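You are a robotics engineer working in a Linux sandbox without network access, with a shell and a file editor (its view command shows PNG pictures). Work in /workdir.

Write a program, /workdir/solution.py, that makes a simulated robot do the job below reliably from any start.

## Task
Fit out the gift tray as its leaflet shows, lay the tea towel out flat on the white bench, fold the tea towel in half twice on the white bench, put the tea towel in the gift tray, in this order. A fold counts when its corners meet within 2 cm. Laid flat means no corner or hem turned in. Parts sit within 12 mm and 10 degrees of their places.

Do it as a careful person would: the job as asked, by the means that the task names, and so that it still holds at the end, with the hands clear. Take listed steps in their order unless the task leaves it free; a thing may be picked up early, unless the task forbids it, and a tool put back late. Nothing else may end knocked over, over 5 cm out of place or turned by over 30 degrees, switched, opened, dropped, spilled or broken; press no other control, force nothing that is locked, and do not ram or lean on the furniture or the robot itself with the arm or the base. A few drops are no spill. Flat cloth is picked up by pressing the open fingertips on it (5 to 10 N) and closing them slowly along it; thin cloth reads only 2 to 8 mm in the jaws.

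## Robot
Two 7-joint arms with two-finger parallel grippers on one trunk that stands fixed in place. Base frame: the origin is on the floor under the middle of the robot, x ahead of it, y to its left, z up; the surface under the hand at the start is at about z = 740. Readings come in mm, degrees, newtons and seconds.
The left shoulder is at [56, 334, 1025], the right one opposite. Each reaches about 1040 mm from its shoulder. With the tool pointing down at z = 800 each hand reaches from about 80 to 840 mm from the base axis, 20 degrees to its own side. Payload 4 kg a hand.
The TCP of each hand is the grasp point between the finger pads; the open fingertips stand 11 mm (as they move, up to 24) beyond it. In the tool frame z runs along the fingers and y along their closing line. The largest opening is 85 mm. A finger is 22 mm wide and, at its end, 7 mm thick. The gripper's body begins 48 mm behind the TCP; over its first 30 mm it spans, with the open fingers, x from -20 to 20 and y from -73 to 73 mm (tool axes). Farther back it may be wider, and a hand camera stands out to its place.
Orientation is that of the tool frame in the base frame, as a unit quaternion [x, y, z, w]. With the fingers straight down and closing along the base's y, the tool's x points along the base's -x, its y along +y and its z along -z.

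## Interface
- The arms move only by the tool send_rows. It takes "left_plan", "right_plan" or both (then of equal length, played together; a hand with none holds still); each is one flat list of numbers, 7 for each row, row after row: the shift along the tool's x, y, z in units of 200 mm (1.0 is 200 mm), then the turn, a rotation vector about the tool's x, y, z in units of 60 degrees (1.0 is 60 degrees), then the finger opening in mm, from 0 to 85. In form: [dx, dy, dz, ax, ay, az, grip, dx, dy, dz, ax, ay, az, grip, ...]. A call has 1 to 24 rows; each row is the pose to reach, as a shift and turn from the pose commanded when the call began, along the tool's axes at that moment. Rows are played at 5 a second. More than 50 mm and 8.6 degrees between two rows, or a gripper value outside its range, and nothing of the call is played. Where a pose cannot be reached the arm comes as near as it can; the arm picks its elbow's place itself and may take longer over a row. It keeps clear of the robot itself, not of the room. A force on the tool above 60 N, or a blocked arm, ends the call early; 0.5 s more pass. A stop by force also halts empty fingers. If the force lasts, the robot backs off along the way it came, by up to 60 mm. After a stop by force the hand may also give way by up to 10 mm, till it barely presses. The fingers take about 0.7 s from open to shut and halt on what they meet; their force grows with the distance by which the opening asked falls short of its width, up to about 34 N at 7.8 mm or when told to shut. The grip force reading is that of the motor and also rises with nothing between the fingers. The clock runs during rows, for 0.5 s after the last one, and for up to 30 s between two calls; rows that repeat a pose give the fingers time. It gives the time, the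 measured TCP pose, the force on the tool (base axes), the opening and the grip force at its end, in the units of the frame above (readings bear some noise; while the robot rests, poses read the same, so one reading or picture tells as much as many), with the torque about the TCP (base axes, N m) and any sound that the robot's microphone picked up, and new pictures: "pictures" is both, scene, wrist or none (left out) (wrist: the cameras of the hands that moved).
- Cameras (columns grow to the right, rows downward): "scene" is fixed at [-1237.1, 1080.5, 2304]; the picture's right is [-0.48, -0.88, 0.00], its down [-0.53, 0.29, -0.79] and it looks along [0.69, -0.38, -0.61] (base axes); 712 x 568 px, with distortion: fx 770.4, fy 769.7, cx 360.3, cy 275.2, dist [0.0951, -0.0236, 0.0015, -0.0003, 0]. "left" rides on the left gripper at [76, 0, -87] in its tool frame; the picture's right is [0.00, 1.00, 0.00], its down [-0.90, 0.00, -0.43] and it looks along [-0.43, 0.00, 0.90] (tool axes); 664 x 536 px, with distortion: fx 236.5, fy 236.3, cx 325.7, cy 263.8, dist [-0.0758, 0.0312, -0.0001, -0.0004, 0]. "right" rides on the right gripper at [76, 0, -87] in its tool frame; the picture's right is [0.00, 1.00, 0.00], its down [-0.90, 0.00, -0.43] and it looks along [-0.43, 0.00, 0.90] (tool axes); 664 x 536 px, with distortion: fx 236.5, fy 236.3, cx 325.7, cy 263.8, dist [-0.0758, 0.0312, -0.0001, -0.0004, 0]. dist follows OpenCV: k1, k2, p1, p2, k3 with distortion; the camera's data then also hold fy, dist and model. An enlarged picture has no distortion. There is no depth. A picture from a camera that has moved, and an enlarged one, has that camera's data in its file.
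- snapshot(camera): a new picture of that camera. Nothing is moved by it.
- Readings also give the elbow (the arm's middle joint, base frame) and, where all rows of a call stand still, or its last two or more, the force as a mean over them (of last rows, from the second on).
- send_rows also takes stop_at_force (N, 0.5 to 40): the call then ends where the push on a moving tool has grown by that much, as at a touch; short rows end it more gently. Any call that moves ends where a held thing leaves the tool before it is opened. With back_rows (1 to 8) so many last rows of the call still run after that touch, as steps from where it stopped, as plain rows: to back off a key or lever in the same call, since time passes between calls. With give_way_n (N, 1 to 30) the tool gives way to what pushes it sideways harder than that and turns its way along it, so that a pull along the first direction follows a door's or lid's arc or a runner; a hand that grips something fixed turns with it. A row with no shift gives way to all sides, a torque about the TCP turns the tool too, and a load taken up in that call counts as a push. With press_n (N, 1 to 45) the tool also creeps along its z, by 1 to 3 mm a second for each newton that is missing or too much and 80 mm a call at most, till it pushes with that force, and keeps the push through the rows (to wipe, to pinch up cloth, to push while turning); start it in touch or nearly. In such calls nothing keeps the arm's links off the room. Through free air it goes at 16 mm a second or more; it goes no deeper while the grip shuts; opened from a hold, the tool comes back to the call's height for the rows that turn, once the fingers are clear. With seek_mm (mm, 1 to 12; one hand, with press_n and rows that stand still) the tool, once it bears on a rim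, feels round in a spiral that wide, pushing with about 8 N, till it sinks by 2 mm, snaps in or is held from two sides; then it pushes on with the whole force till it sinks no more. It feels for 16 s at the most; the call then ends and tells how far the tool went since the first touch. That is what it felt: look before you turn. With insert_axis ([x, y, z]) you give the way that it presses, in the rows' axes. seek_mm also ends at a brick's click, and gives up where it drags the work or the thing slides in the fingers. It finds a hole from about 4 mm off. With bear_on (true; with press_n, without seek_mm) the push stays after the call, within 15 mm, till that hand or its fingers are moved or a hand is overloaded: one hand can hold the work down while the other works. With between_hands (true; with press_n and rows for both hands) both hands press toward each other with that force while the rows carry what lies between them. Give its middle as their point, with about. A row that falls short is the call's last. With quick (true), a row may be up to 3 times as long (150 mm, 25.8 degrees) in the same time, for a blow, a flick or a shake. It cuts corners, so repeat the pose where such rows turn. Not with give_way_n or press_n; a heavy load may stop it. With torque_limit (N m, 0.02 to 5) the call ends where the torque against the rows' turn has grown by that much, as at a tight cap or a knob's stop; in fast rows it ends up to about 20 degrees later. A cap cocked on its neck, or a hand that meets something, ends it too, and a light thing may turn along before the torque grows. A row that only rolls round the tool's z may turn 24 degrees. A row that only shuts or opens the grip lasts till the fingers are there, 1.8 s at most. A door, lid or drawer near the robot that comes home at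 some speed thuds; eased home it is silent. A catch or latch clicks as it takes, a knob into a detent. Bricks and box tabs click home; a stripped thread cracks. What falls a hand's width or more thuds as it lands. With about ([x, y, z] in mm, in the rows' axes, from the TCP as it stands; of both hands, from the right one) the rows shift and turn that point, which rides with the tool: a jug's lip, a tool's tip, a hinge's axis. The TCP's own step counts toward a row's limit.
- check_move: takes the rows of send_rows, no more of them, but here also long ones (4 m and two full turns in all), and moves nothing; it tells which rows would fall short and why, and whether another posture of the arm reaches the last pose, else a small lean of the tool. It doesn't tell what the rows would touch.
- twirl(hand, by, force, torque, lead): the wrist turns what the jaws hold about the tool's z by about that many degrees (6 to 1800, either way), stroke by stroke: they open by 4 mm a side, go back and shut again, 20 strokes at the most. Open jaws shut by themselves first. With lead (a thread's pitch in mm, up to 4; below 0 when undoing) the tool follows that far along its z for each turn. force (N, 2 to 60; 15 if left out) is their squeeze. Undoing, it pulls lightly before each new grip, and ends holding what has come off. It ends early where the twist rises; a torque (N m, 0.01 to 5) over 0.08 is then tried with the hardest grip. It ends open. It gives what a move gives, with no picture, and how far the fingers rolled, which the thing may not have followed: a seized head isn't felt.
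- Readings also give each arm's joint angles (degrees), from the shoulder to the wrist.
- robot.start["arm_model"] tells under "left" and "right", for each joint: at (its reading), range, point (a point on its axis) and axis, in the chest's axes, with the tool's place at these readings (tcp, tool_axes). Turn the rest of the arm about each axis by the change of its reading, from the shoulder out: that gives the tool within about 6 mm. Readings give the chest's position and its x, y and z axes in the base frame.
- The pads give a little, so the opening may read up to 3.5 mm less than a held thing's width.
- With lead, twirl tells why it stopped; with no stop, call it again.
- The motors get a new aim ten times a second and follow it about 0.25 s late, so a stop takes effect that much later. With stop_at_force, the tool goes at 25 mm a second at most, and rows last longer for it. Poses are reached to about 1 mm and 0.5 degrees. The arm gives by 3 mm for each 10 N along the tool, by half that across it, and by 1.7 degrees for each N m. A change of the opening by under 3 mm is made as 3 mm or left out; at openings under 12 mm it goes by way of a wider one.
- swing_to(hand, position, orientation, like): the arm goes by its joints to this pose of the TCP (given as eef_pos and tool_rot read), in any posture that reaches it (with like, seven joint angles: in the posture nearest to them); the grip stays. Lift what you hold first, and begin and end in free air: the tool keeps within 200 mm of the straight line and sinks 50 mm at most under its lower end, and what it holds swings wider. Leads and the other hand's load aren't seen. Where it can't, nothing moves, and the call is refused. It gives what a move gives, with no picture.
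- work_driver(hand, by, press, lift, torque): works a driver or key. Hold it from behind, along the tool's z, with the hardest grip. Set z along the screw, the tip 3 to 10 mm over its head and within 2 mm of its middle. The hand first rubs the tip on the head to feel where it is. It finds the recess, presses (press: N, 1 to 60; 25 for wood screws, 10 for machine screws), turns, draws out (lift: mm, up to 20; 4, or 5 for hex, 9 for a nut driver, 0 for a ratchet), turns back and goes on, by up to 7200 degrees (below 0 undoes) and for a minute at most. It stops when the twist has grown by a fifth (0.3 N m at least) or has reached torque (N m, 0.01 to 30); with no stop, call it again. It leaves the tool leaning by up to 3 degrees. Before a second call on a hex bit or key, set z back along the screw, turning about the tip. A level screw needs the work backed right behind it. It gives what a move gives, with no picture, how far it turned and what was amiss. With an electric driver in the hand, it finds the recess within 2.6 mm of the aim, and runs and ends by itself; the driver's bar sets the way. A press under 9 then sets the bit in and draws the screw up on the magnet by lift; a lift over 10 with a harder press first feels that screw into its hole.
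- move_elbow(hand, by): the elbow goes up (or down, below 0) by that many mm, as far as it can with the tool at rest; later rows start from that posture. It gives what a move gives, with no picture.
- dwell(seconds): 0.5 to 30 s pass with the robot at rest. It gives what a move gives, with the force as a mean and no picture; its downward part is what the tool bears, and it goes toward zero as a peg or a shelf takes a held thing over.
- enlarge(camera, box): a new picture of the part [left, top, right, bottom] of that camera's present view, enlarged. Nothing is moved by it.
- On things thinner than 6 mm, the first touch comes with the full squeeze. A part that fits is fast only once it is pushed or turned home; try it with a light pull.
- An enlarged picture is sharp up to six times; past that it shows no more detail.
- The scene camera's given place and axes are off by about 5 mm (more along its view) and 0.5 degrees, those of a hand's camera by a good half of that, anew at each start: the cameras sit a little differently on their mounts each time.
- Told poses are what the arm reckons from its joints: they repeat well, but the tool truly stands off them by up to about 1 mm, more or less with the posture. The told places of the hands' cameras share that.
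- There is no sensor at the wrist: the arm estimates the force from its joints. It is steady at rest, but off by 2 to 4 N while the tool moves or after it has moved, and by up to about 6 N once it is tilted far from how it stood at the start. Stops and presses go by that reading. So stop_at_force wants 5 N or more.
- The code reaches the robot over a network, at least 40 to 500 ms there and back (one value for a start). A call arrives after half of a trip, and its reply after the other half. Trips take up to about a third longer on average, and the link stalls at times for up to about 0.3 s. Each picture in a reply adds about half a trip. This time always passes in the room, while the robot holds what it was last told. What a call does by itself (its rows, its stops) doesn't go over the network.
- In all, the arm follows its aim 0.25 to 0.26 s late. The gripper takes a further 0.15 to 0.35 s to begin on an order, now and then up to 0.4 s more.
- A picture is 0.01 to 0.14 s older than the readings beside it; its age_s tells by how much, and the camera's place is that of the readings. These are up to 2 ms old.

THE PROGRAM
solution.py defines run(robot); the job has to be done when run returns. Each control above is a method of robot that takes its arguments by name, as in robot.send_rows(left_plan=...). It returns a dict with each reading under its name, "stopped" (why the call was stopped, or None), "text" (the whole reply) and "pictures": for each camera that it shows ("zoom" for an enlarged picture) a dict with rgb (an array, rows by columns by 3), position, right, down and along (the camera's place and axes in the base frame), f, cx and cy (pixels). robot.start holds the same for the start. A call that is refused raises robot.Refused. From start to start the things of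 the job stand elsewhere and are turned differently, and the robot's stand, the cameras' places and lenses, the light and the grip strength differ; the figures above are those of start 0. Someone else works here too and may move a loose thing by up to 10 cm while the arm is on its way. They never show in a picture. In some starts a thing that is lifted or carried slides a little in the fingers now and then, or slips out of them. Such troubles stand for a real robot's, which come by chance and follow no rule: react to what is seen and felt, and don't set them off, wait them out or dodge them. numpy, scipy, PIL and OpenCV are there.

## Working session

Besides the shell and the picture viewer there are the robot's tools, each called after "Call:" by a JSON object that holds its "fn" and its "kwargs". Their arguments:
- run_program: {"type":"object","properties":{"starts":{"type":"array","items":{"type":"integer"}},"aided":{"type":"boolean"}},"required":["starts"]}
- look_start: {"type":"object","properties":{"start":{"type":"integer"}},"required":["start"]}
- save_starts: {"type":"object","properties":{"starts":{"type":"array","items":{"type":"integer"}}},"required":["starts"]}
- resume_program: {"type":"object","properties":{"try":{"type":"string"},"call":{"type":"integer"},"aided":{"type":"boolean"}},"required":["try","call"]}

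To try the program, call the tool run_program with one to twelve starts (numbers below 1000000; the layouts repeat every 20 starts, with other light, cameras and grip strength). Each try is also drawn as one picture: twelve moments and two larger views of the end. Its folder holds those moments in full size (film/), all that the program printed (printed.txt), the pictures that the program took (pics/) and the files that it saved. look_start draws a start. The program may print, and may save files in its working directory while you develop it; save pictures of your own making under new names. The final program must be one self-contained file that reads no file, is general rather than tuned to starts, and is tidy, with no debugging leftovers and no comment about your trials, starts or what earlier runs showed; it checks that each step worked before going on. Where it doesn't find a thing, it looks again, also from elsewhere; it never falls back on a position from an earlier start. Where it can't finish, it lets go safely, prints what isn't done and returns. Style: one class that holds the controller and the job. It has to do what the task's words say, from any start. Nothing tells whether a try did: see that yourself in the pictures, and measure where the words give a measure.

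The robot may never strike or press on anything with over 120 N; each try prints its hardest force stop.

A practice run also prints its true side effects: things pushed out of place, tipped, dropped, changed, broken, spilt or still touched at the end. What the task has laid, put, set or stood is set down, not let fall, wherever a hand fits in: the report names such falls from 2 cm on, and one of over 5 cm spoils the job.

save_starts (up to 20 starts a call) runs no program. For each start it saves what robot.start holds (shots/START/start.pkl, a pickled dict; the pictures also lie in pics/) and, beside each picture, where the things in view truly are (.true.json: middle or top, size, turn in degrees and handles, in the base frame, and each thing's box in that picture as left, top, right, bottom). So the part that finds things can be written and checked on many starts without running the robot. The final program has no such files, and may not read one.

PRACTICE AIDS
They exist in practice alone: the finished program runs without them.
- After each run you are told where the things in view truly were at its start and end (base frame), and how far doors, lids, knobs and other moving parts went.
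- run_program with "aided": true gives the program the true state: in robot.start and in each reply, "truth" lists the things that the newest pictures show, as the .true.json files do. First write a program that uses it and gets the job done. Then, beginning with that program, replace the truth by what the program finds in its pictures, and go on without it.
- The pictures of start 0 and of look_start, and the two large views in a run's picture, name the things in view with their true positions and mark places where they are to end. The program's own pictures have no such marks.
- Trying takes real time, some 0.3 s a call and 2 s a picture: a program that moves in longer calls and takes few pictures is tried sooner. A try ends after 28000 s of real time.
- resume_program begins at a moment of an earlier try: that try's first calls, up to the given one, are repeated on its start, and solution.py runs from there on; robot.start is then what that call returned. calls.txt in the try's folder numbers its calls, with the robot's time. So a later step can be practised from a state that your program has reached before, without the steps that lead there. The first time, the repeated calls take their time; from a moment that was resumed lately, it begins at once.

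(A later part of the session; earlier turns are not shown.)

```bash
cd /workdir/dev; cat p/0head.py
```

```text
"""Fits out the gift tray, then spreads the tea towel, folds it twice and lays it in the tray.

Lengths are in mm and angles in degrees, in the robot's base frame.
"""
import cv2
import numpy as np
from scipy import ndimage
from scipy.optimize import least_squares
from scipy.spatial import cKDTree
from scipy.spatial.transform import Rotation

UP = np.array([0.0, 0.0, 1.0])
HANDS = ('left', 'right')
SIDE = {'left': 1, 'right': -1}
SHOULDER = {'left': np.array([60.0, 330.0, 1025.0]), 'right': np.array([60.0, -330.0, 1025.0])}
UPPER_ARM, FOREARM, HAND = 421.0, 314.0, 310.0
TIP = 23.5
CAMERA = np.array([76.0, 0.0, -87.0])
VIEW, WIDE, CLOSE, BROAD = (160, 0, 500, 290), (180, 0, 664, 290), (190, 20, 470, 290), (120, 0, 532, 290)

BENCH = 740.0
TRAY, TRAY_FLOOR, RIM, SLOT = 264.0, 744.0, 770.0, 70.0
DIVIDER, PART_HEIGHT, BOX_WIDTH, PART_TOP = 263.0, 42.0, 50.0, 787.0
# The leaflet's boxes in its order: length, place along the narrow bay, and where the bay has room to lower it.
BOXES = {'pink': (110.0, 76.0, (55.0, 102.5)), 'blue': (75.0, -17.5, (-40.0, 102.5)), 'yellow': (65.0, -92.0, (-90.0, 104.0))}
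BOX_ROW = 104.5
TOWEL, STRIPE, MIDDLE = (313.0, 433.0), 18.0, 229.0
# Warmth and greenness against the white bench.
HUE = {'pink': (0.03, -0.11), 'blue': (-0.22, -0.02), 'yellow': (0.24, 0.075)}


class Stuck(Exception):
    """A step can't be finished."""


def vec(*parts):
    return np.hstack(parts).astype(float)


def unit(v):
    return np.asarray(v, float) / max(np.linalg.norm(v), 1e-9)


def heading(degrees):
    return vec(np.cos(np.radians(degrees)), np.sin(np.radians(degrees)))


def bearing(v):
    return np.degrees(np.arctan2(v[1], v[0]))


def wrapped(angle, middle=0.0, period=360.0):
    return middle + (angle - middle + period / 2) % period - period / 2


def turned(vector):
    return Rotation.from_rotvec(vector, degrees=True).as_matrix()


def downward(yaw, lean=0.0, roll=0.0):
    """Tool axes for fingers pointing down; lean tips them about their closing line, roll along it."""
    return Rotation.from_euler('ZYX', [yaw, 180 - lean, roll], degrees=True).as_matrix()


def pose(tip, yaw, lean=0.0, roll=0.0):
    """Tool pose that puts the shut fingertips at tip."""
    axes = downward(yaw, lean, roll)
    return vec(tip) - TIP * axes[:, 2], axes


def camera_pose(place, z, yaw):
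    return vec(place, z) - downward(yaw) @ CAMERA, downward(yaw)


PARKED = {'left': pose((350, 680, 1050), 180), 'right': pose((420, -340, 1000), 180)}


def posture(hand, at, axes):
    """Where wrist and elbow are, from the shoulder, with the elbow as high as it goes."""
    wrist = at - HAND * axes[:, 2] - SHOULDER[hand]
    line, span = unit(wrist), np.clip(np.linalg.norm(wrist), 200, 730)
    foot = (UPPER_ARM ** 2 - FOREARM ** 2 + span ** 2) / (2 * span)
    return wrist, foot * line + np.sqrt(UPPER_ARM ** 2 - foot ** 2) * unit(UP - line[2] * line)


def strain(hand, at, axes, reach=685):
    """How far a pose lies outside of what the arm reaches at ease with its elbow up; 0 inside."""
    wrist, elbow = posture(hand, at, axes)
    span, bend = np.linalg.norm(wrist), np.degrees(np.arccos(np.clip(unit(wrist - elbow) @ axes[:, 2], -1, 1)))
    return abs(span - np.clip(span, 285, reach)) + max(0, 70 - elbow[:2] @ unit(wrist[:2])) / 3 + 2 * max(0, bend - 104)


def twist(hand, at, axes):
    """How far the wrist is turned from the middle of its range."""
    return wrapped(bearing(axes[:, 0]) - bearing(at - SHOULDER[hand]))


def turn_between(hand, start, goal):
    """The turn about the vertical, the way round that the wrist can go, and the tilt left over in the tool's axes."""
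    yaw = np.subtract(*[bearing(at - SHOULDER[hand]) + twist(hand, at, axes) for at, axes, _ in (goal, start)])
    yaw = wrapped(yaw) if abs(wrapped(yaw)) < 45 else yaw
    return yaw, Rotation.from_matrix(start[1].T @ turned(-yaw * UP) @ goal[1]).as_rotvec(degrees=True)


def reaching(hand, tip, yaw, roll=0.0, pivot=None):
    """Like pose, but tilted about the tip or a pivot, to or from the shoulder, by as little as the arm needs."""
    at, axes = pose(tip, yaw, 0, roll)
    pivot = vec(tip if pivot is None else pivot)
    hinge = vec(heading(bearing(at - SHOULDER[hand]) - 90), 0)
    tried = []
    for tilt in sorted(range(-50, 71), key=abs):
        tilted = pivot + turned(tilt * hinge) @ (at - pivot), turned(tilt * hinge) @ axes
        tried.append((strain(hand, *tilted), tilted))
        if not tried[-1][0]:
            break
    return min(tried, key=lambda entry: entry[0])[1]


def hull(opening):
    """The hand's outermost points in the tool's frame: fingertips, knuckles, body and camera."""
    rings = ((0, 11, opening / 2 + 7, 21), (0, 14, opening / 2 + 24, -22), (0, 20, opening / 2 + 38, -48), (76, 22, 26, -72))
    return np.array([(middle + i * x, j * y, z) for middle, x, y, z in rings for i in (-1, 1) for j in (-1, 1)])


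def scooping(hand, edge, opening):
    """Pose, rolled far over, that puts the outer edge of the lower fingertip at edge."""
    axes = downward(180, 0, 50)
    beyond = np.interp(opening, (0, 20, 40, 60), (TIP, 22.8, 21, 17.7))
    return edge - beyond * axes[:, 2] + np.sign(axes[2, 1]) * (opening / 2 + 7) * axes[:, 1], axes, opening


def lift(points, z):
    points = np.asarray(points, float)
    return np.concatenate([points, np.full(points.shape[:-1] + (1,), float(z))], -1)


def raster(centre, half, step):
    """Places on a grid round centre, x along the rows and y along the columns."""
    lines = [c + np.arange(-h, h + 1e-6, step) for c, h in zip(centre, np.broadcast_to(half, 2))]
    return np.stack(np.meshgrid(*lines, indexing='ij'), -1)


def project(pic, points):
    rays = points - pic['position']
    depth = np.maximum(rays @ pic['along'], 1e-3)
    x, y = rays @ pic['right'] / depth, rays @ pic['down'] / depth
    if 'dist' in pic:
        k1, k2, p1, p2, k3 = pic['dist']
        r2 = np.minimum(x * x + y * y, 4.0)
        scale = 1 + k1 * r2 + k2 * r2 ** 2 + k3 * r2 ** 3
        x, y = x * scale + 2 * p1 * x * y + p2 * (r2 + 2 * x * x), y * scale + p1 * (r2 + 2 * y * y) + 2 * p2 * x * y
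    return np.stack([pic['f'] * x + pic['cx'], pic.get('fy', pic['f']) * y + pic['cy']], -1)


def sample(pic, places, z):
    """The picture's colours at a 2-D array of places; nan where they are out of view or behind the fingers."""
    uv = project(pic, lift(places, z)).astype(np.float32)
    rgb = cv2.remap(pic['rgb'].astype(np.float32), uv[..., 0], uv[..., 1], cv2.INTER_LINEAR)
    rows, columns = pic['rgb'].shape[:2]
    fingers = VIEW[3] if 'dist' in pic else rows - 1
    rgb[(uv < 0).any(-1) | (uv[..., 0] > columns - 1) | (uv[..., 1] > fingers)] = np.nan
    return rgb


def tints(pic, places, z, blur=0):
    """Warmth, greenness and lightness, as log ratios to the bench."""
    rgb = sample(pic, places, z)
    logs, clipped = np.log(rgb + 4) - pic['white'], rgb > 252
    least = np.where(clipped, logs, -np.inf).max(-1, keepdims=True)
    sound = np.where(clipped, -np.inf, logs).max(-1, keepdims=True)
    logs = np.where(clipped, np.maximum(logs, np.where(np.isfinite(sound), sound, least)), logs)
    tint = np.float32(logs @ np.array([[1, -0.5, 1 / 3], [0, 1, 1 / 3], [-1, -0.5, 1 / 3]]))
    return cv2.GaussianBlur(tint, (0, 0), blur) if blur else tint


def bench_colour(pic):
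    """The logarithms of the commonest bright colour in a wide view."""
    rgb = cv2.GaussianBlur(sample(pic, raster(pic['position'][:2], 450, 4), BENCH), (0, 0), 0.8).reshape(-1, 3)
    rgb = rgb[np.isfinite(rgb[:, 0])]
    level = np.percentile(rgb.mean(1), 70)
    logs = np.log(rgb[(rgb.mean(1) > 0.72 * level) & (rgb.max(1) <= max(250, np.percentile(rgb.max(1), 40)))] + 4)
    hues = logs - logs.mean(1, keepdims=True)
    white = np.median(hues, 0)
    for radius in (0.045, 0.03, 0.018, 0.018):
        away = np.linalg.norm(hues - white, axis=1)
        white = np.median(hues[away <= max(radius, away.min())], 0)
    return white + np.log(level + 4)


def likeness(tint, name, spread):
    hue = vec(HUE[name])
    depth = np.clip(tint[..., :2] @ hue / (hue @ hue), 1, 1.5)
    away = np.linalg.norm(tint[..., :2] - depth[..., None] * hue, axis=-1) / spread
    return np.nan_to_num(np.exp(-away ** 2) * (tint[..., 2] > -0.8))


def beige(tint):
    return np.nan_to_num(np.clip((tint[..., 0] - 0.035) / 0.06, 0, 1) * (tint[..., 1] > -0.03) * (tint[..., 2] > -0.9))


def purple(tint):
    return (tint[..., 1] < -0.16) & (tint[..., 0] < 0.0)


def best_rectangle(score, places, size, angles, rim, gap):
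    """The rectangle with the most score just inside its outline and the least outside: contrast, centre, angle."""
    step = places[1, 0, 0] - places[0, 0, 0]
    around = raster((0, 0), step * np.ceil((np.hypot(*size) / 2 + rim + gap) / step), step)
    best = (-1.0, None, None)
    for angle in angles:
        out = np.maximum(np.abs(around @ heading(angle)) - size[0] / 2, np.abs(around @ heading(angle + 90)) - size[1] / 2)
        inner, outer = (out <= 0) & (out > -rim), (out > gap) & (out <= gap + rim)
        match = cv2.filter2D(np.float32(score), -1, np.float32(inner / inner.sum() - outer / outer.sum()),
                             borderType=cv2.BORDER_CONSTANT)
        index = np.unravel_index(np.argmax(match), match.shape)
        if match[index] > best[0]:
            best = (float(match[index]), places[index], float(angle))
    return best


def outline(pic, centre, angle, size, z, span, pieces, strength):
    """Rows of x, y and side: where the colour's slope is strongest across each piece of a rectangle's sides."""
    found = []
    across = np.arange(-span - 2, span + 2.01, 0.25)
    for side in range(4):
        out, along = heading(angle + 90 * side), heading(angle + 90 * side + 90)
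        middle = centre + out * size[side % 2] / 2
        cuts = np.linspace(-1, 1, pieces + 1) * (size[1 - side % 2] / 2 - span - 2)
        for a, b in zip(cuts, cuts[1:]):
            places = middle + np.linspace(a, b, 40)[:, None, None] * along + across[:, None] * out
            slope = ndimage.gaussian_filter1d(np.median(tints(pic, places, z), 0), 3, axis=0, order=1)[8:-8]
            if np.isfinite(slope).all() and strength(slope).max() > 1:
                found.append((*(middle + (a + b) / 2 * along + across[8 + np.argmax(strength(slope))] * out), side))
    return np.array(found).reshape(-1, 3)


def misfit(points, sides, angle, size):
    """How far points, given from a rectangle's centre, lie outside their sides."""
    sides = sides.astype(int)
    out = np.array([heading(angle + 90 * side) for side in range(4)])[sides]
    return (points * out).sum(1) - np.asarray(size)[sides % 2] / 2


def corrected(pic, fix):
    """The picture with its camera shifted and turned along its own axes."""
    frame = np.column_stack([pic['right'], pic['down'], pic['along']])
    right, down, along = (frame @ turned(fix[3:])).T
    return dict(pic, position=pic['position'] + frame @ fix[:3], right=right, down=down, along=along)


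def fit_rim(pic, centre, angle, whole):
    """Fits the inner edge of the tray's rim, all of it or only round the wide bay: centre, angle, edge points."""
    start = vec(centre, angle)
    for span in (16, 7, 3):
        points = outline(pic, centre, angle, (TRAY, TRAY), RIM, span, 6,
                         lambda slope: -slope[:, 0] * slope[:, 2].clip(0) / 4e-5)
        if not whole:
            points = points[(points[:, :2] - centre) @ heading(angle + 90) < SLOT - 15]

        def errors(x):
            return vec(misfit(points[:, :2] - x[:2], points[:, 2], x[2], (x[3], x[3])), (x[:3] - start) / 50,
                       (x[3] - TRAY) * (0.02 if whole else 2))
        fit = least_squares(errors, vec(centre, angle, TRAY), loss='cauchy')
        centre, angle = fit.x[:2], fit.x[2]
    return centre, angle, points[np.abs(fit.fun[:-4]) < 1.5]


def calibrate(pics, centre, angle):
    """The camera's error on its mount, from views of the tray's rim at several turns of the hand."""
    rays = []
    for pic in pics:
        centre, angle, points = fit_rim(pic, centre, angle, True)
        frame = np.column_stack([pic['right'], pic['down'], pic['along']])
        rays.append(((lift(points[:, :2], RIM) - pic['position']) @ frame, points[:, 2]))

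    def errors(x):
        parts = [x[:3] / 6, x[3:6] / 0.6]
        for pic, (local, sides) in zip(pics, rays):
            true = corrected(pic, x[:6])
            ways = local @ np.array([true['right'], true['down'], true['along']])
            hits = true['position'] + ways * (RIM - true['position'][2]) / ways[:, 2:]
            parts.append(misfit(hits[:, :2] - x[6:8], sides, x[8], (TRAY, TRAY)))
        return np.concatenate(parts)
    fit = least_squares(errors, vec(np.zeros(6), centre, angle), loss='soft_l1')
    return fit.x[:6], fit.x[6:8], fit.x[8], np.sum(np.abs(fit.fun[6:]) < 1)


def spot_box(pic, colour, places, z, allowed=True):
    tint = tints(pic, places, z, 0.6)
    reach = int(8 / (places[1, 0, 0] - places[0, 0, 0])) | 1
    score = ndimage.grey_closing(likeness(tint, colour, 0.085), reach) * allowed
    return best_rectangle(score, places, (BOXES[colour][0], BOX_WIDTH), range(0, 180, 6), 10, 2)


def fit_lid(pic, centre, angle, size, z):
    """Fits a box's top in space: its middle, its axes and the share of its outline that was seen to fit."""
    seen = size
    for span in (7, 3):
        points = outline(pic, centre, angle, seen, z, span, 4, lambda slope: np.linalg.norm(slope * (4, 6, 1), axis=1) / 0.012)
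        fit = least_squares(lambda x: vec(misfit(points[:, :2] - x[:2], points[:, 2], x[2], x[3:]),
                                          (x - vec(centre, angle, seen)) / 30),
                            vec(centre, angle, seen), loss='cauchy')
        centre, angle, seen = fit.x[:2], fit.x[2], fit.x[3:]
    rays = lift(points[:, :2], z) - pic['position']

    def errors(x):
        axes = Rotation.from_euler('ZYX', x[3:], degrees=True).as_matrix()
        hits = pic['position'] + rays * ((x[:3] - pic['position']) @ axes[:, 2] / (rays @ axes[:, 2]))[:, None]
        return vec(misfit(((hits - x[:3]) @ axes)[:, :2], points[:, 2], 0, size), (x[:3] - vec(centre, z)) / 150, x[4:] / 40)
    fit = least_squares(errors, vec(centre, z, angle, 0, 0), loss='cauchy', f_scale=0.4)
    sides = np.bincount(points[np.abs(fit.fun[:-5]) < 0.8, 2].astype(int), minlength=4)
    return fit.x[:3], Rotation.from_euler('ZYX', fit.x[3:], degrees=True).as_matrix(), sides.sum() / 16 * (sides.min() > 1)


def fit_divider(pic, centre, angle):
    """Fits the top edge of the standing divider, seen from above: centre, angle and length."""
    along, across = heading(angle), heading(angle + 90)
    s, t = np.arange(-175, 175, 0.5), np.arange(-25, 25.1, 0.25)
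    card = purple(tints(pic, centre + s[:, None, None] * along + t[:, None] * across, PART_TOP))
    labels, count = ndimage.label(ndimage.binary_closing(card, np.ones((9, 1))))
    if not count:
        return centre, angle, 0.0
    blob = labels == 1 + np.argmax([rows.stop - rows.start for rows, _ in ndimage.find_objects(labels)])
    rows = np.flatnonzero(blob.any(1))
    middles = blob[rows] @ t / blob[rows].sum(1)
    offset, slope = least_squares(lambda x: x[0] + x[1] * s[rows] - middles, (0, 0), loss='cauchy', f_scale=0.5).x
    middle = (s[rows[0]] + s[rows[-1]]) / 2
    return centre + middle * along + (offset + slope * middle) * across, angle + np.degrees(slope), s[rows[-1]] - s[rows[0]]


def straight_edge(slope):
    """Strength of every straight line across the columns, by its slant and its row in the middle column."""
    slants = np.arange(-0.4, 0.401, 0.01)
    rows, columns = np.indices(slope.shape)
    return slants, np.array([ndimage.map_coordinates(slope, (rows + slant * (columns - columns.mean()), columns), order=1).mean(1)
                             for slant in slants])


def towel_in(pic, places, allowed, z=BENCH + 3):
    """The places that the towel covers, and the pieces of its stripes, longest first."""
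    tint = tints(pic, places, z, 0.8)
    cream, green = tint[..., 0] + 0.7 * tint[..., 1], (tint[..., 1] > 0.17) & (tint[..., 0] < 0.25) & (tint[..., 2] > -1.1)
    # Highlights lose their colour, the bench's cast included.
    peak = np.nan_to_num(np.exp(pic['white'].max() + tint[..., 2] + tint[..., 0] / 2))
    least = 0.04 + np.clip((peak - 215) / 35, 0, 1) * (min(0, np.percentile(cream[peak > np.percentile(peak, 94)], 25)) - 0.012)
    cloth = ((cream > least) & (cream < 0.25) & (tint[..., 2] > -0.8) | purple(tint) | green) & allowed
    cloth = ndimage.binary_opening(ndimage.binary_fill_holes(ndimage.binary_closing(cloth, iterations=3)), np.ones((4, 4)))
    labels, count = ndimage.label(cloth)
    printed = np.bincount(labels[purple(tint) | green], minlength=count + 1)[1:]
    if printed.max(initial=0) < 100:
        return np.empty((0, 2)), []
    cloth = labels == 1 + np.argmax(printed)
    stripes = purple(tint) & cloth
    leaves = ndimage.distance_transform_edt(stripes) > 5
    labels, count = ndimage.label(ndimage.binary_dilation(stripes & ~ndimage.binary_dilation(leaves, iterations=6), iterations=3))
    pieces = [places[(labels == k + 1) & stripes] for k in range(count)]
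    return places[cloth], sorted(pieces, key=extent, reverse=True)


def ends(points):
    """The two points that lie farthest apart, the one with the greater y first."""
    hull = cv2.convexHull(np.float32(points))[:, 0]
    pair = np.unravel_index(np.argmax(np.linalg.norm(hull[:, None] - hull, axis=-1)), (len(hull), len(hull)))
    return sorted(hull[list(pair)].astype(float), key=lambda point: -point[1])


def extent(points):
    return np.linalg.norm(np.subtract(*ends(points)))


def near(points, place, radius):
    return points[np.linalg.norm(points - place, axis=1) < radius]


def stripe_corner(cloth, stripe, end, body=None):
    """The corner at a stripe's end, with the bearings from it along the stripe and across the towel."""
    centre = near(stripe, end, 45).mean(0)
    along = bearing(centre - near(stripe, end, 14).mean(0))
    body = near(cloth, centre, 70).mean(0) - centre if body is None else body
    across = along + 90 * np.sign(heading(along + 90) @ body + 1e-6)
    return centre + (end - centre) @ heading(along) * heading(along) - STRIPE * heading(across), along, across


def hem_corners(cloth, stripe):
    """The corners at both ends of a stripe that runs from left to right, and whether the towel lies beyond it."""
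    left, right = ends(stripe)
    out = heading(bearing(left - right) - 90)
    aside = (near(cloth, (left + right) / 2, 150) - left) @ out
    beyond = np.sum(aside > 30) > np.sum(aside < -30)
    return {hand: stripe_corner(cloth, stripe, end, out if beyond else -out) for hand, end in zip(HANDS, (left, right))}, beyond


def outermost(cloth, stripes, way):
    """The corner that sticks out farthest at that bearing, with the bearings of its hems."""
    point = cloth[np.argmax(cloth @ heading(way))]
    for stripe in stripes:
        for end in ends(stripe):
            if extent(stripe) > 30 and np.linalg.norm(end - point) < 32:
                corner = stripe_corner(cloth, stripe, end)
                if np.linalg.norm(corner[0] - point) < 16:
                    return corner
    inward = bearing(near(cloth, point, 55).mean(0) - point)
    return point, inward - 45, inward + 45


def tips(cloth, stripes):
    """The corners of the towel's outline, the sharpest first."""
    return sorted((outermost(cloth, stripes, way) for way in range(0, 360, 20)), key=lambda corner: len(near(cloth, corner[0], 60)))


def flaw(cloth, stripe):
    """By how much a long hem falls short, in its length or at a corner, of lying out straight."""
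    gaps = [np.linalg.norm(cloth - point, axis=1).min() for point, _, _ in hem_corners(cloth, stripe)[0].values()]
    return max(TOWEL[1] - extent(stripe) - 4, *gaps)


def oblong(cloth):
    """The least rectangle round the cloth: middle, size along x and y, turn, and the widest gap at its corners."""
    turn = wrapped(cv2.minAreaRect(np.float32(cloth))[2], 0, 90)
    axes = np.array([heading(turn), heading(turn + 90)])
    local = cloth @ axes.T
    low, high = np.percentile(local, (0.3, 99.7), axis=0)
    gap = max(np.linalg.norm(local - (x, y), axis=1).min() for x in (low[0], high[0]) for y in (low[1], high[1]))
    return (low + high) / 2 @ axes, high - low, turn, gap
```

```bash
cd /workdir/dev; cat p/1move.py p/2tray.py
```

```text
class GiftJob:
    """Controls the two arms and does the job."""

    def __init__(self, robot):
        self.robot = robot
        self.at, self.axes, self.white, self.yaw = {}, {}, {}, {}
        self.read(robot.start)
        self.grip = {hand: min(85.0, self.width(hand)) for hand in HANDS}
        self.fix = {hand: np.zeros(6) for hand in HANDS}
        self.tray, self.skew = None, 0.0
        self.edge = self.side = self.board = self.foot = None

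    # Moving

    def read(self, reply):
        self.reply = reply
        for hand in HANDS:
            self.at[hand] = vec(reply[hand + '_eef_pos'])
            self.axes[hand] = Rotation.from_quat(reply[hand + '_tool_rot']).as_matrix()
        return reply

    def tip(self, hand):
        return self.at[hand] + TIP * self.axes[hand][:, 2]

    def width(self, hand):
        return self.reply[hand + '_grip_width']

    def shifted(self, hand, shift, grip=None):
        return self.at[hand] + shift, self.axes[hand], self.grip[hand] if grip is None else grip

    def play(self, paths, **options):
        """Sends rows of (position, axes, opening) for each hand; tells whether all of them were played."""
        count = max(len(path) for path in paths.values())
        paths = {hand: list(path) + [path[-1]] * (count - len(path)) for hand, path in paths.items()}
        for first in range(0, count, 24):
            plans = {}
            for hand, path in paths.items():
                rows, back = [], self.axes[hand].T
                for at, axes, grip in path[first:first + 24]:
                    turn = Rotation.from_matrix(back @ axes).as_rotvec(degrees=True)
                    rows += [*(back @ (at - self.at[hand]) / 200), *(turn / 60), grip]
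                    self.grip[hand] = grip
                plans[hand + '_plan'] = [float(value) for value in rows]
            if self.read(self.robot.send_rows(pictures='none', **plans, **options))['stopped']:
                return False
            last = min(first + 23, count - 1)
            if 'press_n' not in options and any(np.linalg.norm(self.at[h] - paths[h][last][0]) > 12 for h in paths):
                return False
        return True

    def move(self, ways, step=42.0, rest=0, **options):
        """Moves the hands together along straight lines through their (position, axes[, opening]) waypoints."""
        highest = SHOULDER['right'][2] + posture('right', self.at['right'], self.axes['right'])[1][2]
        if 'right' in ways and self.reply['right_elbow'][2] < highest - 45:
            self.read(self.robot.move_elbow(hand='right', by=float(highest - self.reply['right_elbow'][2])))
        paths = {hand: [] for hand in ways}
        now = {hand: self.shifted(hand, 0) for hand in ways}
        for k in range(max(len(way) for way in ways.values())):
            goal = {hand: (*way[min(k, len(way) - 1)], now[hand][2])[:3] for hand, way in ways.items()}
            turns = {hand: turn_between(hand, now[hand], goal[hand]) for hand in ways}
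            count = 1 + int(max(max(np.linalg.norm(goal[hand][0] - now[hand][0]) / step,
                                    (abs(yaw) + np.linalg.norm(tilt)) / 7.5) for hand, (yaw, tilt) in turns.items()))
            for hand, (yaw, tilt) in turns.items():
                at, axes, _ = now[hand]
                paths[hand] += [(at + s * (goal[hand][0] - at), turned(s * yaw * UP) @ axes @ turned(s * tilt), goal[hand][2])
                                for s in np.linspace(0, 1, count + 1)[1:]]
            now = goal
        return self.play({hand: path + path[-1:] * rest for hand, path in paths.items()}, **options)

    def go(self, hand, *waypoints, **options):
        return self.move({hand: waypoints}, **options)

    def swing(self, hand, at, axes):
        """Goes to a pose by the joints, into the posture with the elbow up."""
        like = vec(SIDE[hand] * -bearing(at - SHOULDER[hand]), 20, 0, 90, 0, 70, SIDE[hand] * -twist(hand, at, axes))
        if hand == 'left':
            like += (-25, 5, -40, 10, 15, 0, -15)
        try:
            self.read(self.robot.swing_to(hand=hand, position=at.tolist(), like=like.tolist(),
                                          orientation=Rotation.from_matrix(axes).as_quat().tolist()))
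        except self.robot.Refused:
            return self.go(hand, (at, axes))
        return np.linalg.norm(self.at[hand] - at) < 8

    def let_go(self, hand, opening):
        self.go(hand, *[self.shifted(hand, 0, opening)] * 2, self.shifted(hand, 80 * UP))

    # Looking

    def picture(self, hand, box=None):
        reply = self.robot.enlarge(camera=hand, box=list(box)) if box else self.robot.snapshot(camera=hand)
        pic = corrected(reply['pictures']['zoom' if box else hand], self.fix[hand])
        if hand not in self.white:
            self.white[hand] = bench_colour(pic)
        return dict(pic, white=self.white[hand])

    def view(self, place, z, yaw=180, box=None, hand='left'):
        """Takes a picture with that hand's camera above place, and puts right an arm that has got into a twist."""
        at, axes = camera_pose(place, z, yaw)
        goal = reaching(hand, at + TIP * axes[:, 2], yaw, pivot=vec(place, BENCH))
        rise = max(0, min(z - 110, 890) - self.tip(hand)[2])
        arrived = self.go(hand, self.shifted(hand, UP * rise), (*goal, 85), rest=1)
        joints = self.reply[hand + '_joint angles']
        if z > 1000 and not (arrived and abs(joints[0]) < 110 and joints[1] > 5 and -100 < joints[2] < 25 + 45 * (hand == 'right')):
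            self.swing(hand, *goal)
        return self.picture(hand, box)

    # The tray and its parts

    def in_tray(self, x, y, z):
        return vec(self.tray + x * heading(self.skew) + y * heading(self.skew + 90), z)

    def survey(self):
        """Finds the tray, and with it the errors of the hands' cameras."""
        self.move({hand: [self.shifted(hand, vec(min(0, 430 - self.at[hand][0]), 0, max(0, 1080 - self.at[hand][2])))]
                   for hand in HANDS})
        self.swing('right', *PARKED['right'])
        self.swing('left', *camera_pose((480, 150), 1200, 180))
        self.search_tray()
        self.park('left')
        self.view(self.tray + (60, 0), 1130, hand='right')
        for hand in ('right', 'left'):
            views = [self.view(self.tray - 35 * heading(yaw), 1075, yaw, VIEW, hand) for yaw in (270, 180, 90)]
            fix, centre, angle, count = calibrate(views, self.tray, self.skew)
            if count > 45:
                self.fix[hand], self.tray, self.skew = fix, centre, angle
            if hand == 'right':
                self.park(hand)

    def park(self, hand):
        here = self.tip(hand)
        self.go(hand, self.shifted(hand, UP * max(0, 900 - here[2])), (*PARKED[hand], 85))

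    def search_tray(self):
        for place in ((480, 60), (520, -120), (450, 300)):
            pic, places = self.view(place, 1200), raster((450, place[1] - 50), (300, 450), 4)
            contrast, centre, angle = best_rectangle(beige(tints(pic, places, RIM - 4, 0.6)), places,
                                                     (TRAY + 6, TRAY + 6), range(-40, 45, 5), 24, 2)
            if contrast > 0.5:
                self.tray, self.skew = centre, angle
                return
        raise Stuck("the gift tray wasn't found")

    def rim_seen(self, pic):
        """Measures the tray anew; tells whether it is in the picture."""
        centre, angle, points = fit_rim(pic, self.tray, self.skew, False)
        seen = np.bincount(points[:, 2].astype(int) % 2, minlength=2).min() > 2
        if seen:
            self.tray, self.skew = centre, angle
        return seen

    def view_tray(self):
        for yaw in (180, 150, 210):
            pic = self.view(self.in_tray(30, 40, 0)[:2], 1075, yaw + self.skew, VIEW)
            if self.rim_seen(pic):
                return pic
            self.search_tray()
        raise Stuck("the gift tray's rim can't be measured")

    def overviews(self):
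        """Wide pictures of the bench, the parts' side first, each with the places in it that a hand can get at."""
        for dx, dy in ((90, 680), (40, 250), (10, 560), (40, 800), (60, 0)):
            place = self.tray + (dx, dy)
            places = raster((self.tray[0] + 50, place[1]), (270, 390), 3)
            yield self.view(place, 1200), places, self.clear_of_leaflet(places)

    def clear_of_leaflet(self, places):
        x, y = np.moveaxis(places - self.tray, -1, 0)
        return (x < 90) | (y > 640) | (np.maximum(np.abs(x), np.abs(y)) < TRAY / 2 + 10)

    def carry(self, z, x, y):
        """Lifts the left hand's load to z and takes it over that place of the tray; tells whether it is still held."""
        here, goal = self.tip('left'), self.in_tray(x, y, z)
        way = [self.shifted('left', UP * 25), self.shifted('left', UP * (z - here[2]))]
        if here[1] > goal[1] + 300:
            way.append(pose((max(goal[0], 420), here[1] - 100, z), 180 + self.skew))
            way.append(pose((max(goal[0], 420), goal[1] + 200, z), 180 + self.skew))
        return self.go('left', *way, pose(goal, 180 + self.skew), rest=1) and self.width('left') > 1

    def find_divider(self):
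        for pic, places, allowed in self.overviews():
            contrast, centre, angle = best_rectangle(purple(tints(pic, places, PART_TOP - 7, 0.6)) & allowed, places, (255, 8),
                                                     range(-90, 90, 3), 10, 10)
            for _ in range(2 * (contrast > 0.45)):
                pic = self.view(centre - 35 * heading(180 + angle), 1075, 180 + angle, VIEW)
                guess, (centre, angle, length) = centre, fit_divider(pic, centre, angle)
                if abs(length - DIVIDER) < 10 and np.linalg.norm(centre - guess) < 15:
                    return centre, wrapped(angle, 0, 180)
        raise Stuck("the divider wasn't found standing")

    def take(self, top, axes, depth, opening, thickness):
        """Grips the thing whose top has that middle; tells whether it is in the fingers."""
        grasp = top + (depth - TIP) * axes[:, 2]
        self.go('left', (grasp - 45 * axes[:, 2], axes, opening), rest=2)
        if self.go('left', (grasp, axes), step=15, rest=1, stop_at_force=12):
            self.play({'left': [self.shifted('left', 0, max(0, thickness - 10))] * 3})
            if abs(self.width('left') - thickness) < 2.5:
                return True
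        self.let_go('left', opening)
        return False

    def divider_seated(self):
        slot = self.in_tray(0, SLOT, 0)[:2]
        centre, angle, length = fit_divider(self.view_tray(), slot, self.skew)
        return length > 230 and abs((centre - slot) @ heading(self.skew + 90)) < 6 and abs(angle - self.skew) < 3

    def seat_divider(self, offset):
        """Presses the divider, held that far from its middle, down lightly and jiggles it into its slots."""
        yaw = 180 + self.skew
        middle, k = self.in_tray(offset, SLOT, 800), np.arange(10)
        self.go('left', pose(middle, yaw), rest=2)
        self.play({'left': [self.shifted('left', 0)] * 6}, press_n=6)
        for size in (1, 1.7, 2.4, 3, 3, 4, 5, 6):
            if self.tip('left')[2] < 775 or self.width('left') < 1:
                break
            k += 10
            waves = size * np.sin(2 * np.pi * k[:, None] / (10, 6, 14))
            self.play({'left': [(vec(middle[:2] + wave[:2], self.at['left'][2]), downward(yaw + 0.3 * wave[2]), 0)
                                for wave in waves]}, press_n=6)
        self.play({'left': [self.shifted('left', 0)] * 4}, press_n=10)

    def fit_in_divider(self):
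        for offset in (0, 45, -45, 20, 75, -75):
            centre, angle = self.find_divider()
            if not self.take(vec(centre + offset * heading(angle), PART_TOP), downward(180 + angle), 17, 13, 3):
                continue
            if self.carry(850, offset, SLOT):
                self.rim_seen(self.picture('left', WIDE))
                self.seat_divider(offset)
            self.let_go('left', 16)
            if self.divider_seated():
                return
        raise Stuck("the divider isn't in its slots")

    def measure_box(self, colour, centre, angle):
        """Looks closely at a box: the middle and the axes of its lid, or None."""
        best = (0.0, None)
        for turn in (0, 25, -25):
            yaw = wrapped(angle + turn, 180, 180)
            pic = self.view(centre + turn * heading(yaw + 90), 960, yaw, CLOSE)
            places = raster(centre, 130, 2)
            contrast, centre, angle = spot_box(pic, colour, places, PART_TOP, self.clear_of_leaflet(places))
            if contrast < 0.3 and turn:
                break
            middle, axes, share = fit_lid(pic, centre, angle, (BOXES[colour][0], BOX_WIDTH), PART_TOP)
            if contrast > 0.3 and share > best[0] and axes[2, 2] > 0.75:
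                best = (share, (middle, axes))
            if best[0] > 0.75:
                break
        return best[1]

    def find_box(self, colour):
        for pic, places, allowed in self.overviews():
            contrast, centre, angle = spot_box(pic, colour, places, PART_TOP, allowed)
            lid = contrast > 0.22 and self.measure_box(colour, centre, angle)
            if lid:
                return lid
        raise Stuck(f"the {colour} box wasn't found")

    def box_seated(self, colour):
        """Looks whether the box is at its place, and feels with a light press whether it is all the way down."""
        pic = self.view_tray()
        goal = self.in_tray(BOXES[colour][1], BOX_ROW, PART_TOP)
        contrast, centre, angle = spot_box(pic, colour, raster(goal[:2], 90, 2), PART_TOP)
        if contrast < 0.2 or np.linalg.norm(centre - goal[:2]) > 11:
            return False
        self.go('left', (*pose(goal + 40 * UP, 180 + self.skew), 0), rest=2)
        self.go('left', pose(goal + UP, 180 + self.skew), step=12, stop_at_force=12)
        return self.tip('left')[2] < PART_TOP + 4

    def lower_box(self, colour):
        """Lowers the held box where the bay has most room for it and slides it to its place."""
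        _, place, entry = BOXES[colour]
        yaw = 180 + self.skew
        for dx, dy in ((0, 0), (-4, -1), (4, -1), (0, -3), (-8, 0), (8, 0)):
            self.go('left', pose(self.in_tray(entry[0] + dx, entry[1] + dy, 828), yaw), rest=1)
            if self.go('left', pose(self.in_tray(entry[0] + dx, entry[1] + dy, 788), yaw), step=12, stop_at_force=12):
                return self.go('left', pose(self.in_tray(entry[0] + dx, BOX_ROW, 788), yaw),
                               pose(self.in_tray(place, BOX_ROW, 788), yaw), step=10)
            self.go('left', self.shifted('left', UP * (830 - self.tip('left')[2])))
        self.go('left', pose(self.in_tray(0, -40, 830), yaw))
        self.go('left', pose(self.in_tray(0, -40, 774), yaw), step=12, stop_at_force=12)

    def fit_in_box(self, colour):
        for _ in range(6):
            middle, lid = self.find_box(colour)
            yaw = wrapped(bearing(lid[:, 0]), 180, 180)
            lean = np.degrees(np.arcsin(-lid[:2, 2] @ heading(yaw)))
            beside_divider = np.linalg.norm((middle - self.in_tray(0, BOX_ROW, 0))[:2] / (150, 30)) < 1
            if beside_divider and middle[2] < PART_TOP + 5:
                return self.box_seated(colour)
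            depth = min(13, middle[2] - PART_TOP) if beside_divider else 13
            roll = np.degrees(np.arcsin(lid[:2, 2] @ heading(yaw + 90)))
            if not self.take(middle, downward(yaw, lean * (abs(lean) > 3.5), roll * (abs(roll) > 10)), depth, 62, BOX_WIDTH):
                continue
            if self.carry(855, *BOXES[colour][2]):
                self.rim_seen(self.picture('left', WIDE))
                self.lower_box(colour)
            self.let_go('left', 56)
            if self.box_seated(colour):
                return True
        return False
```

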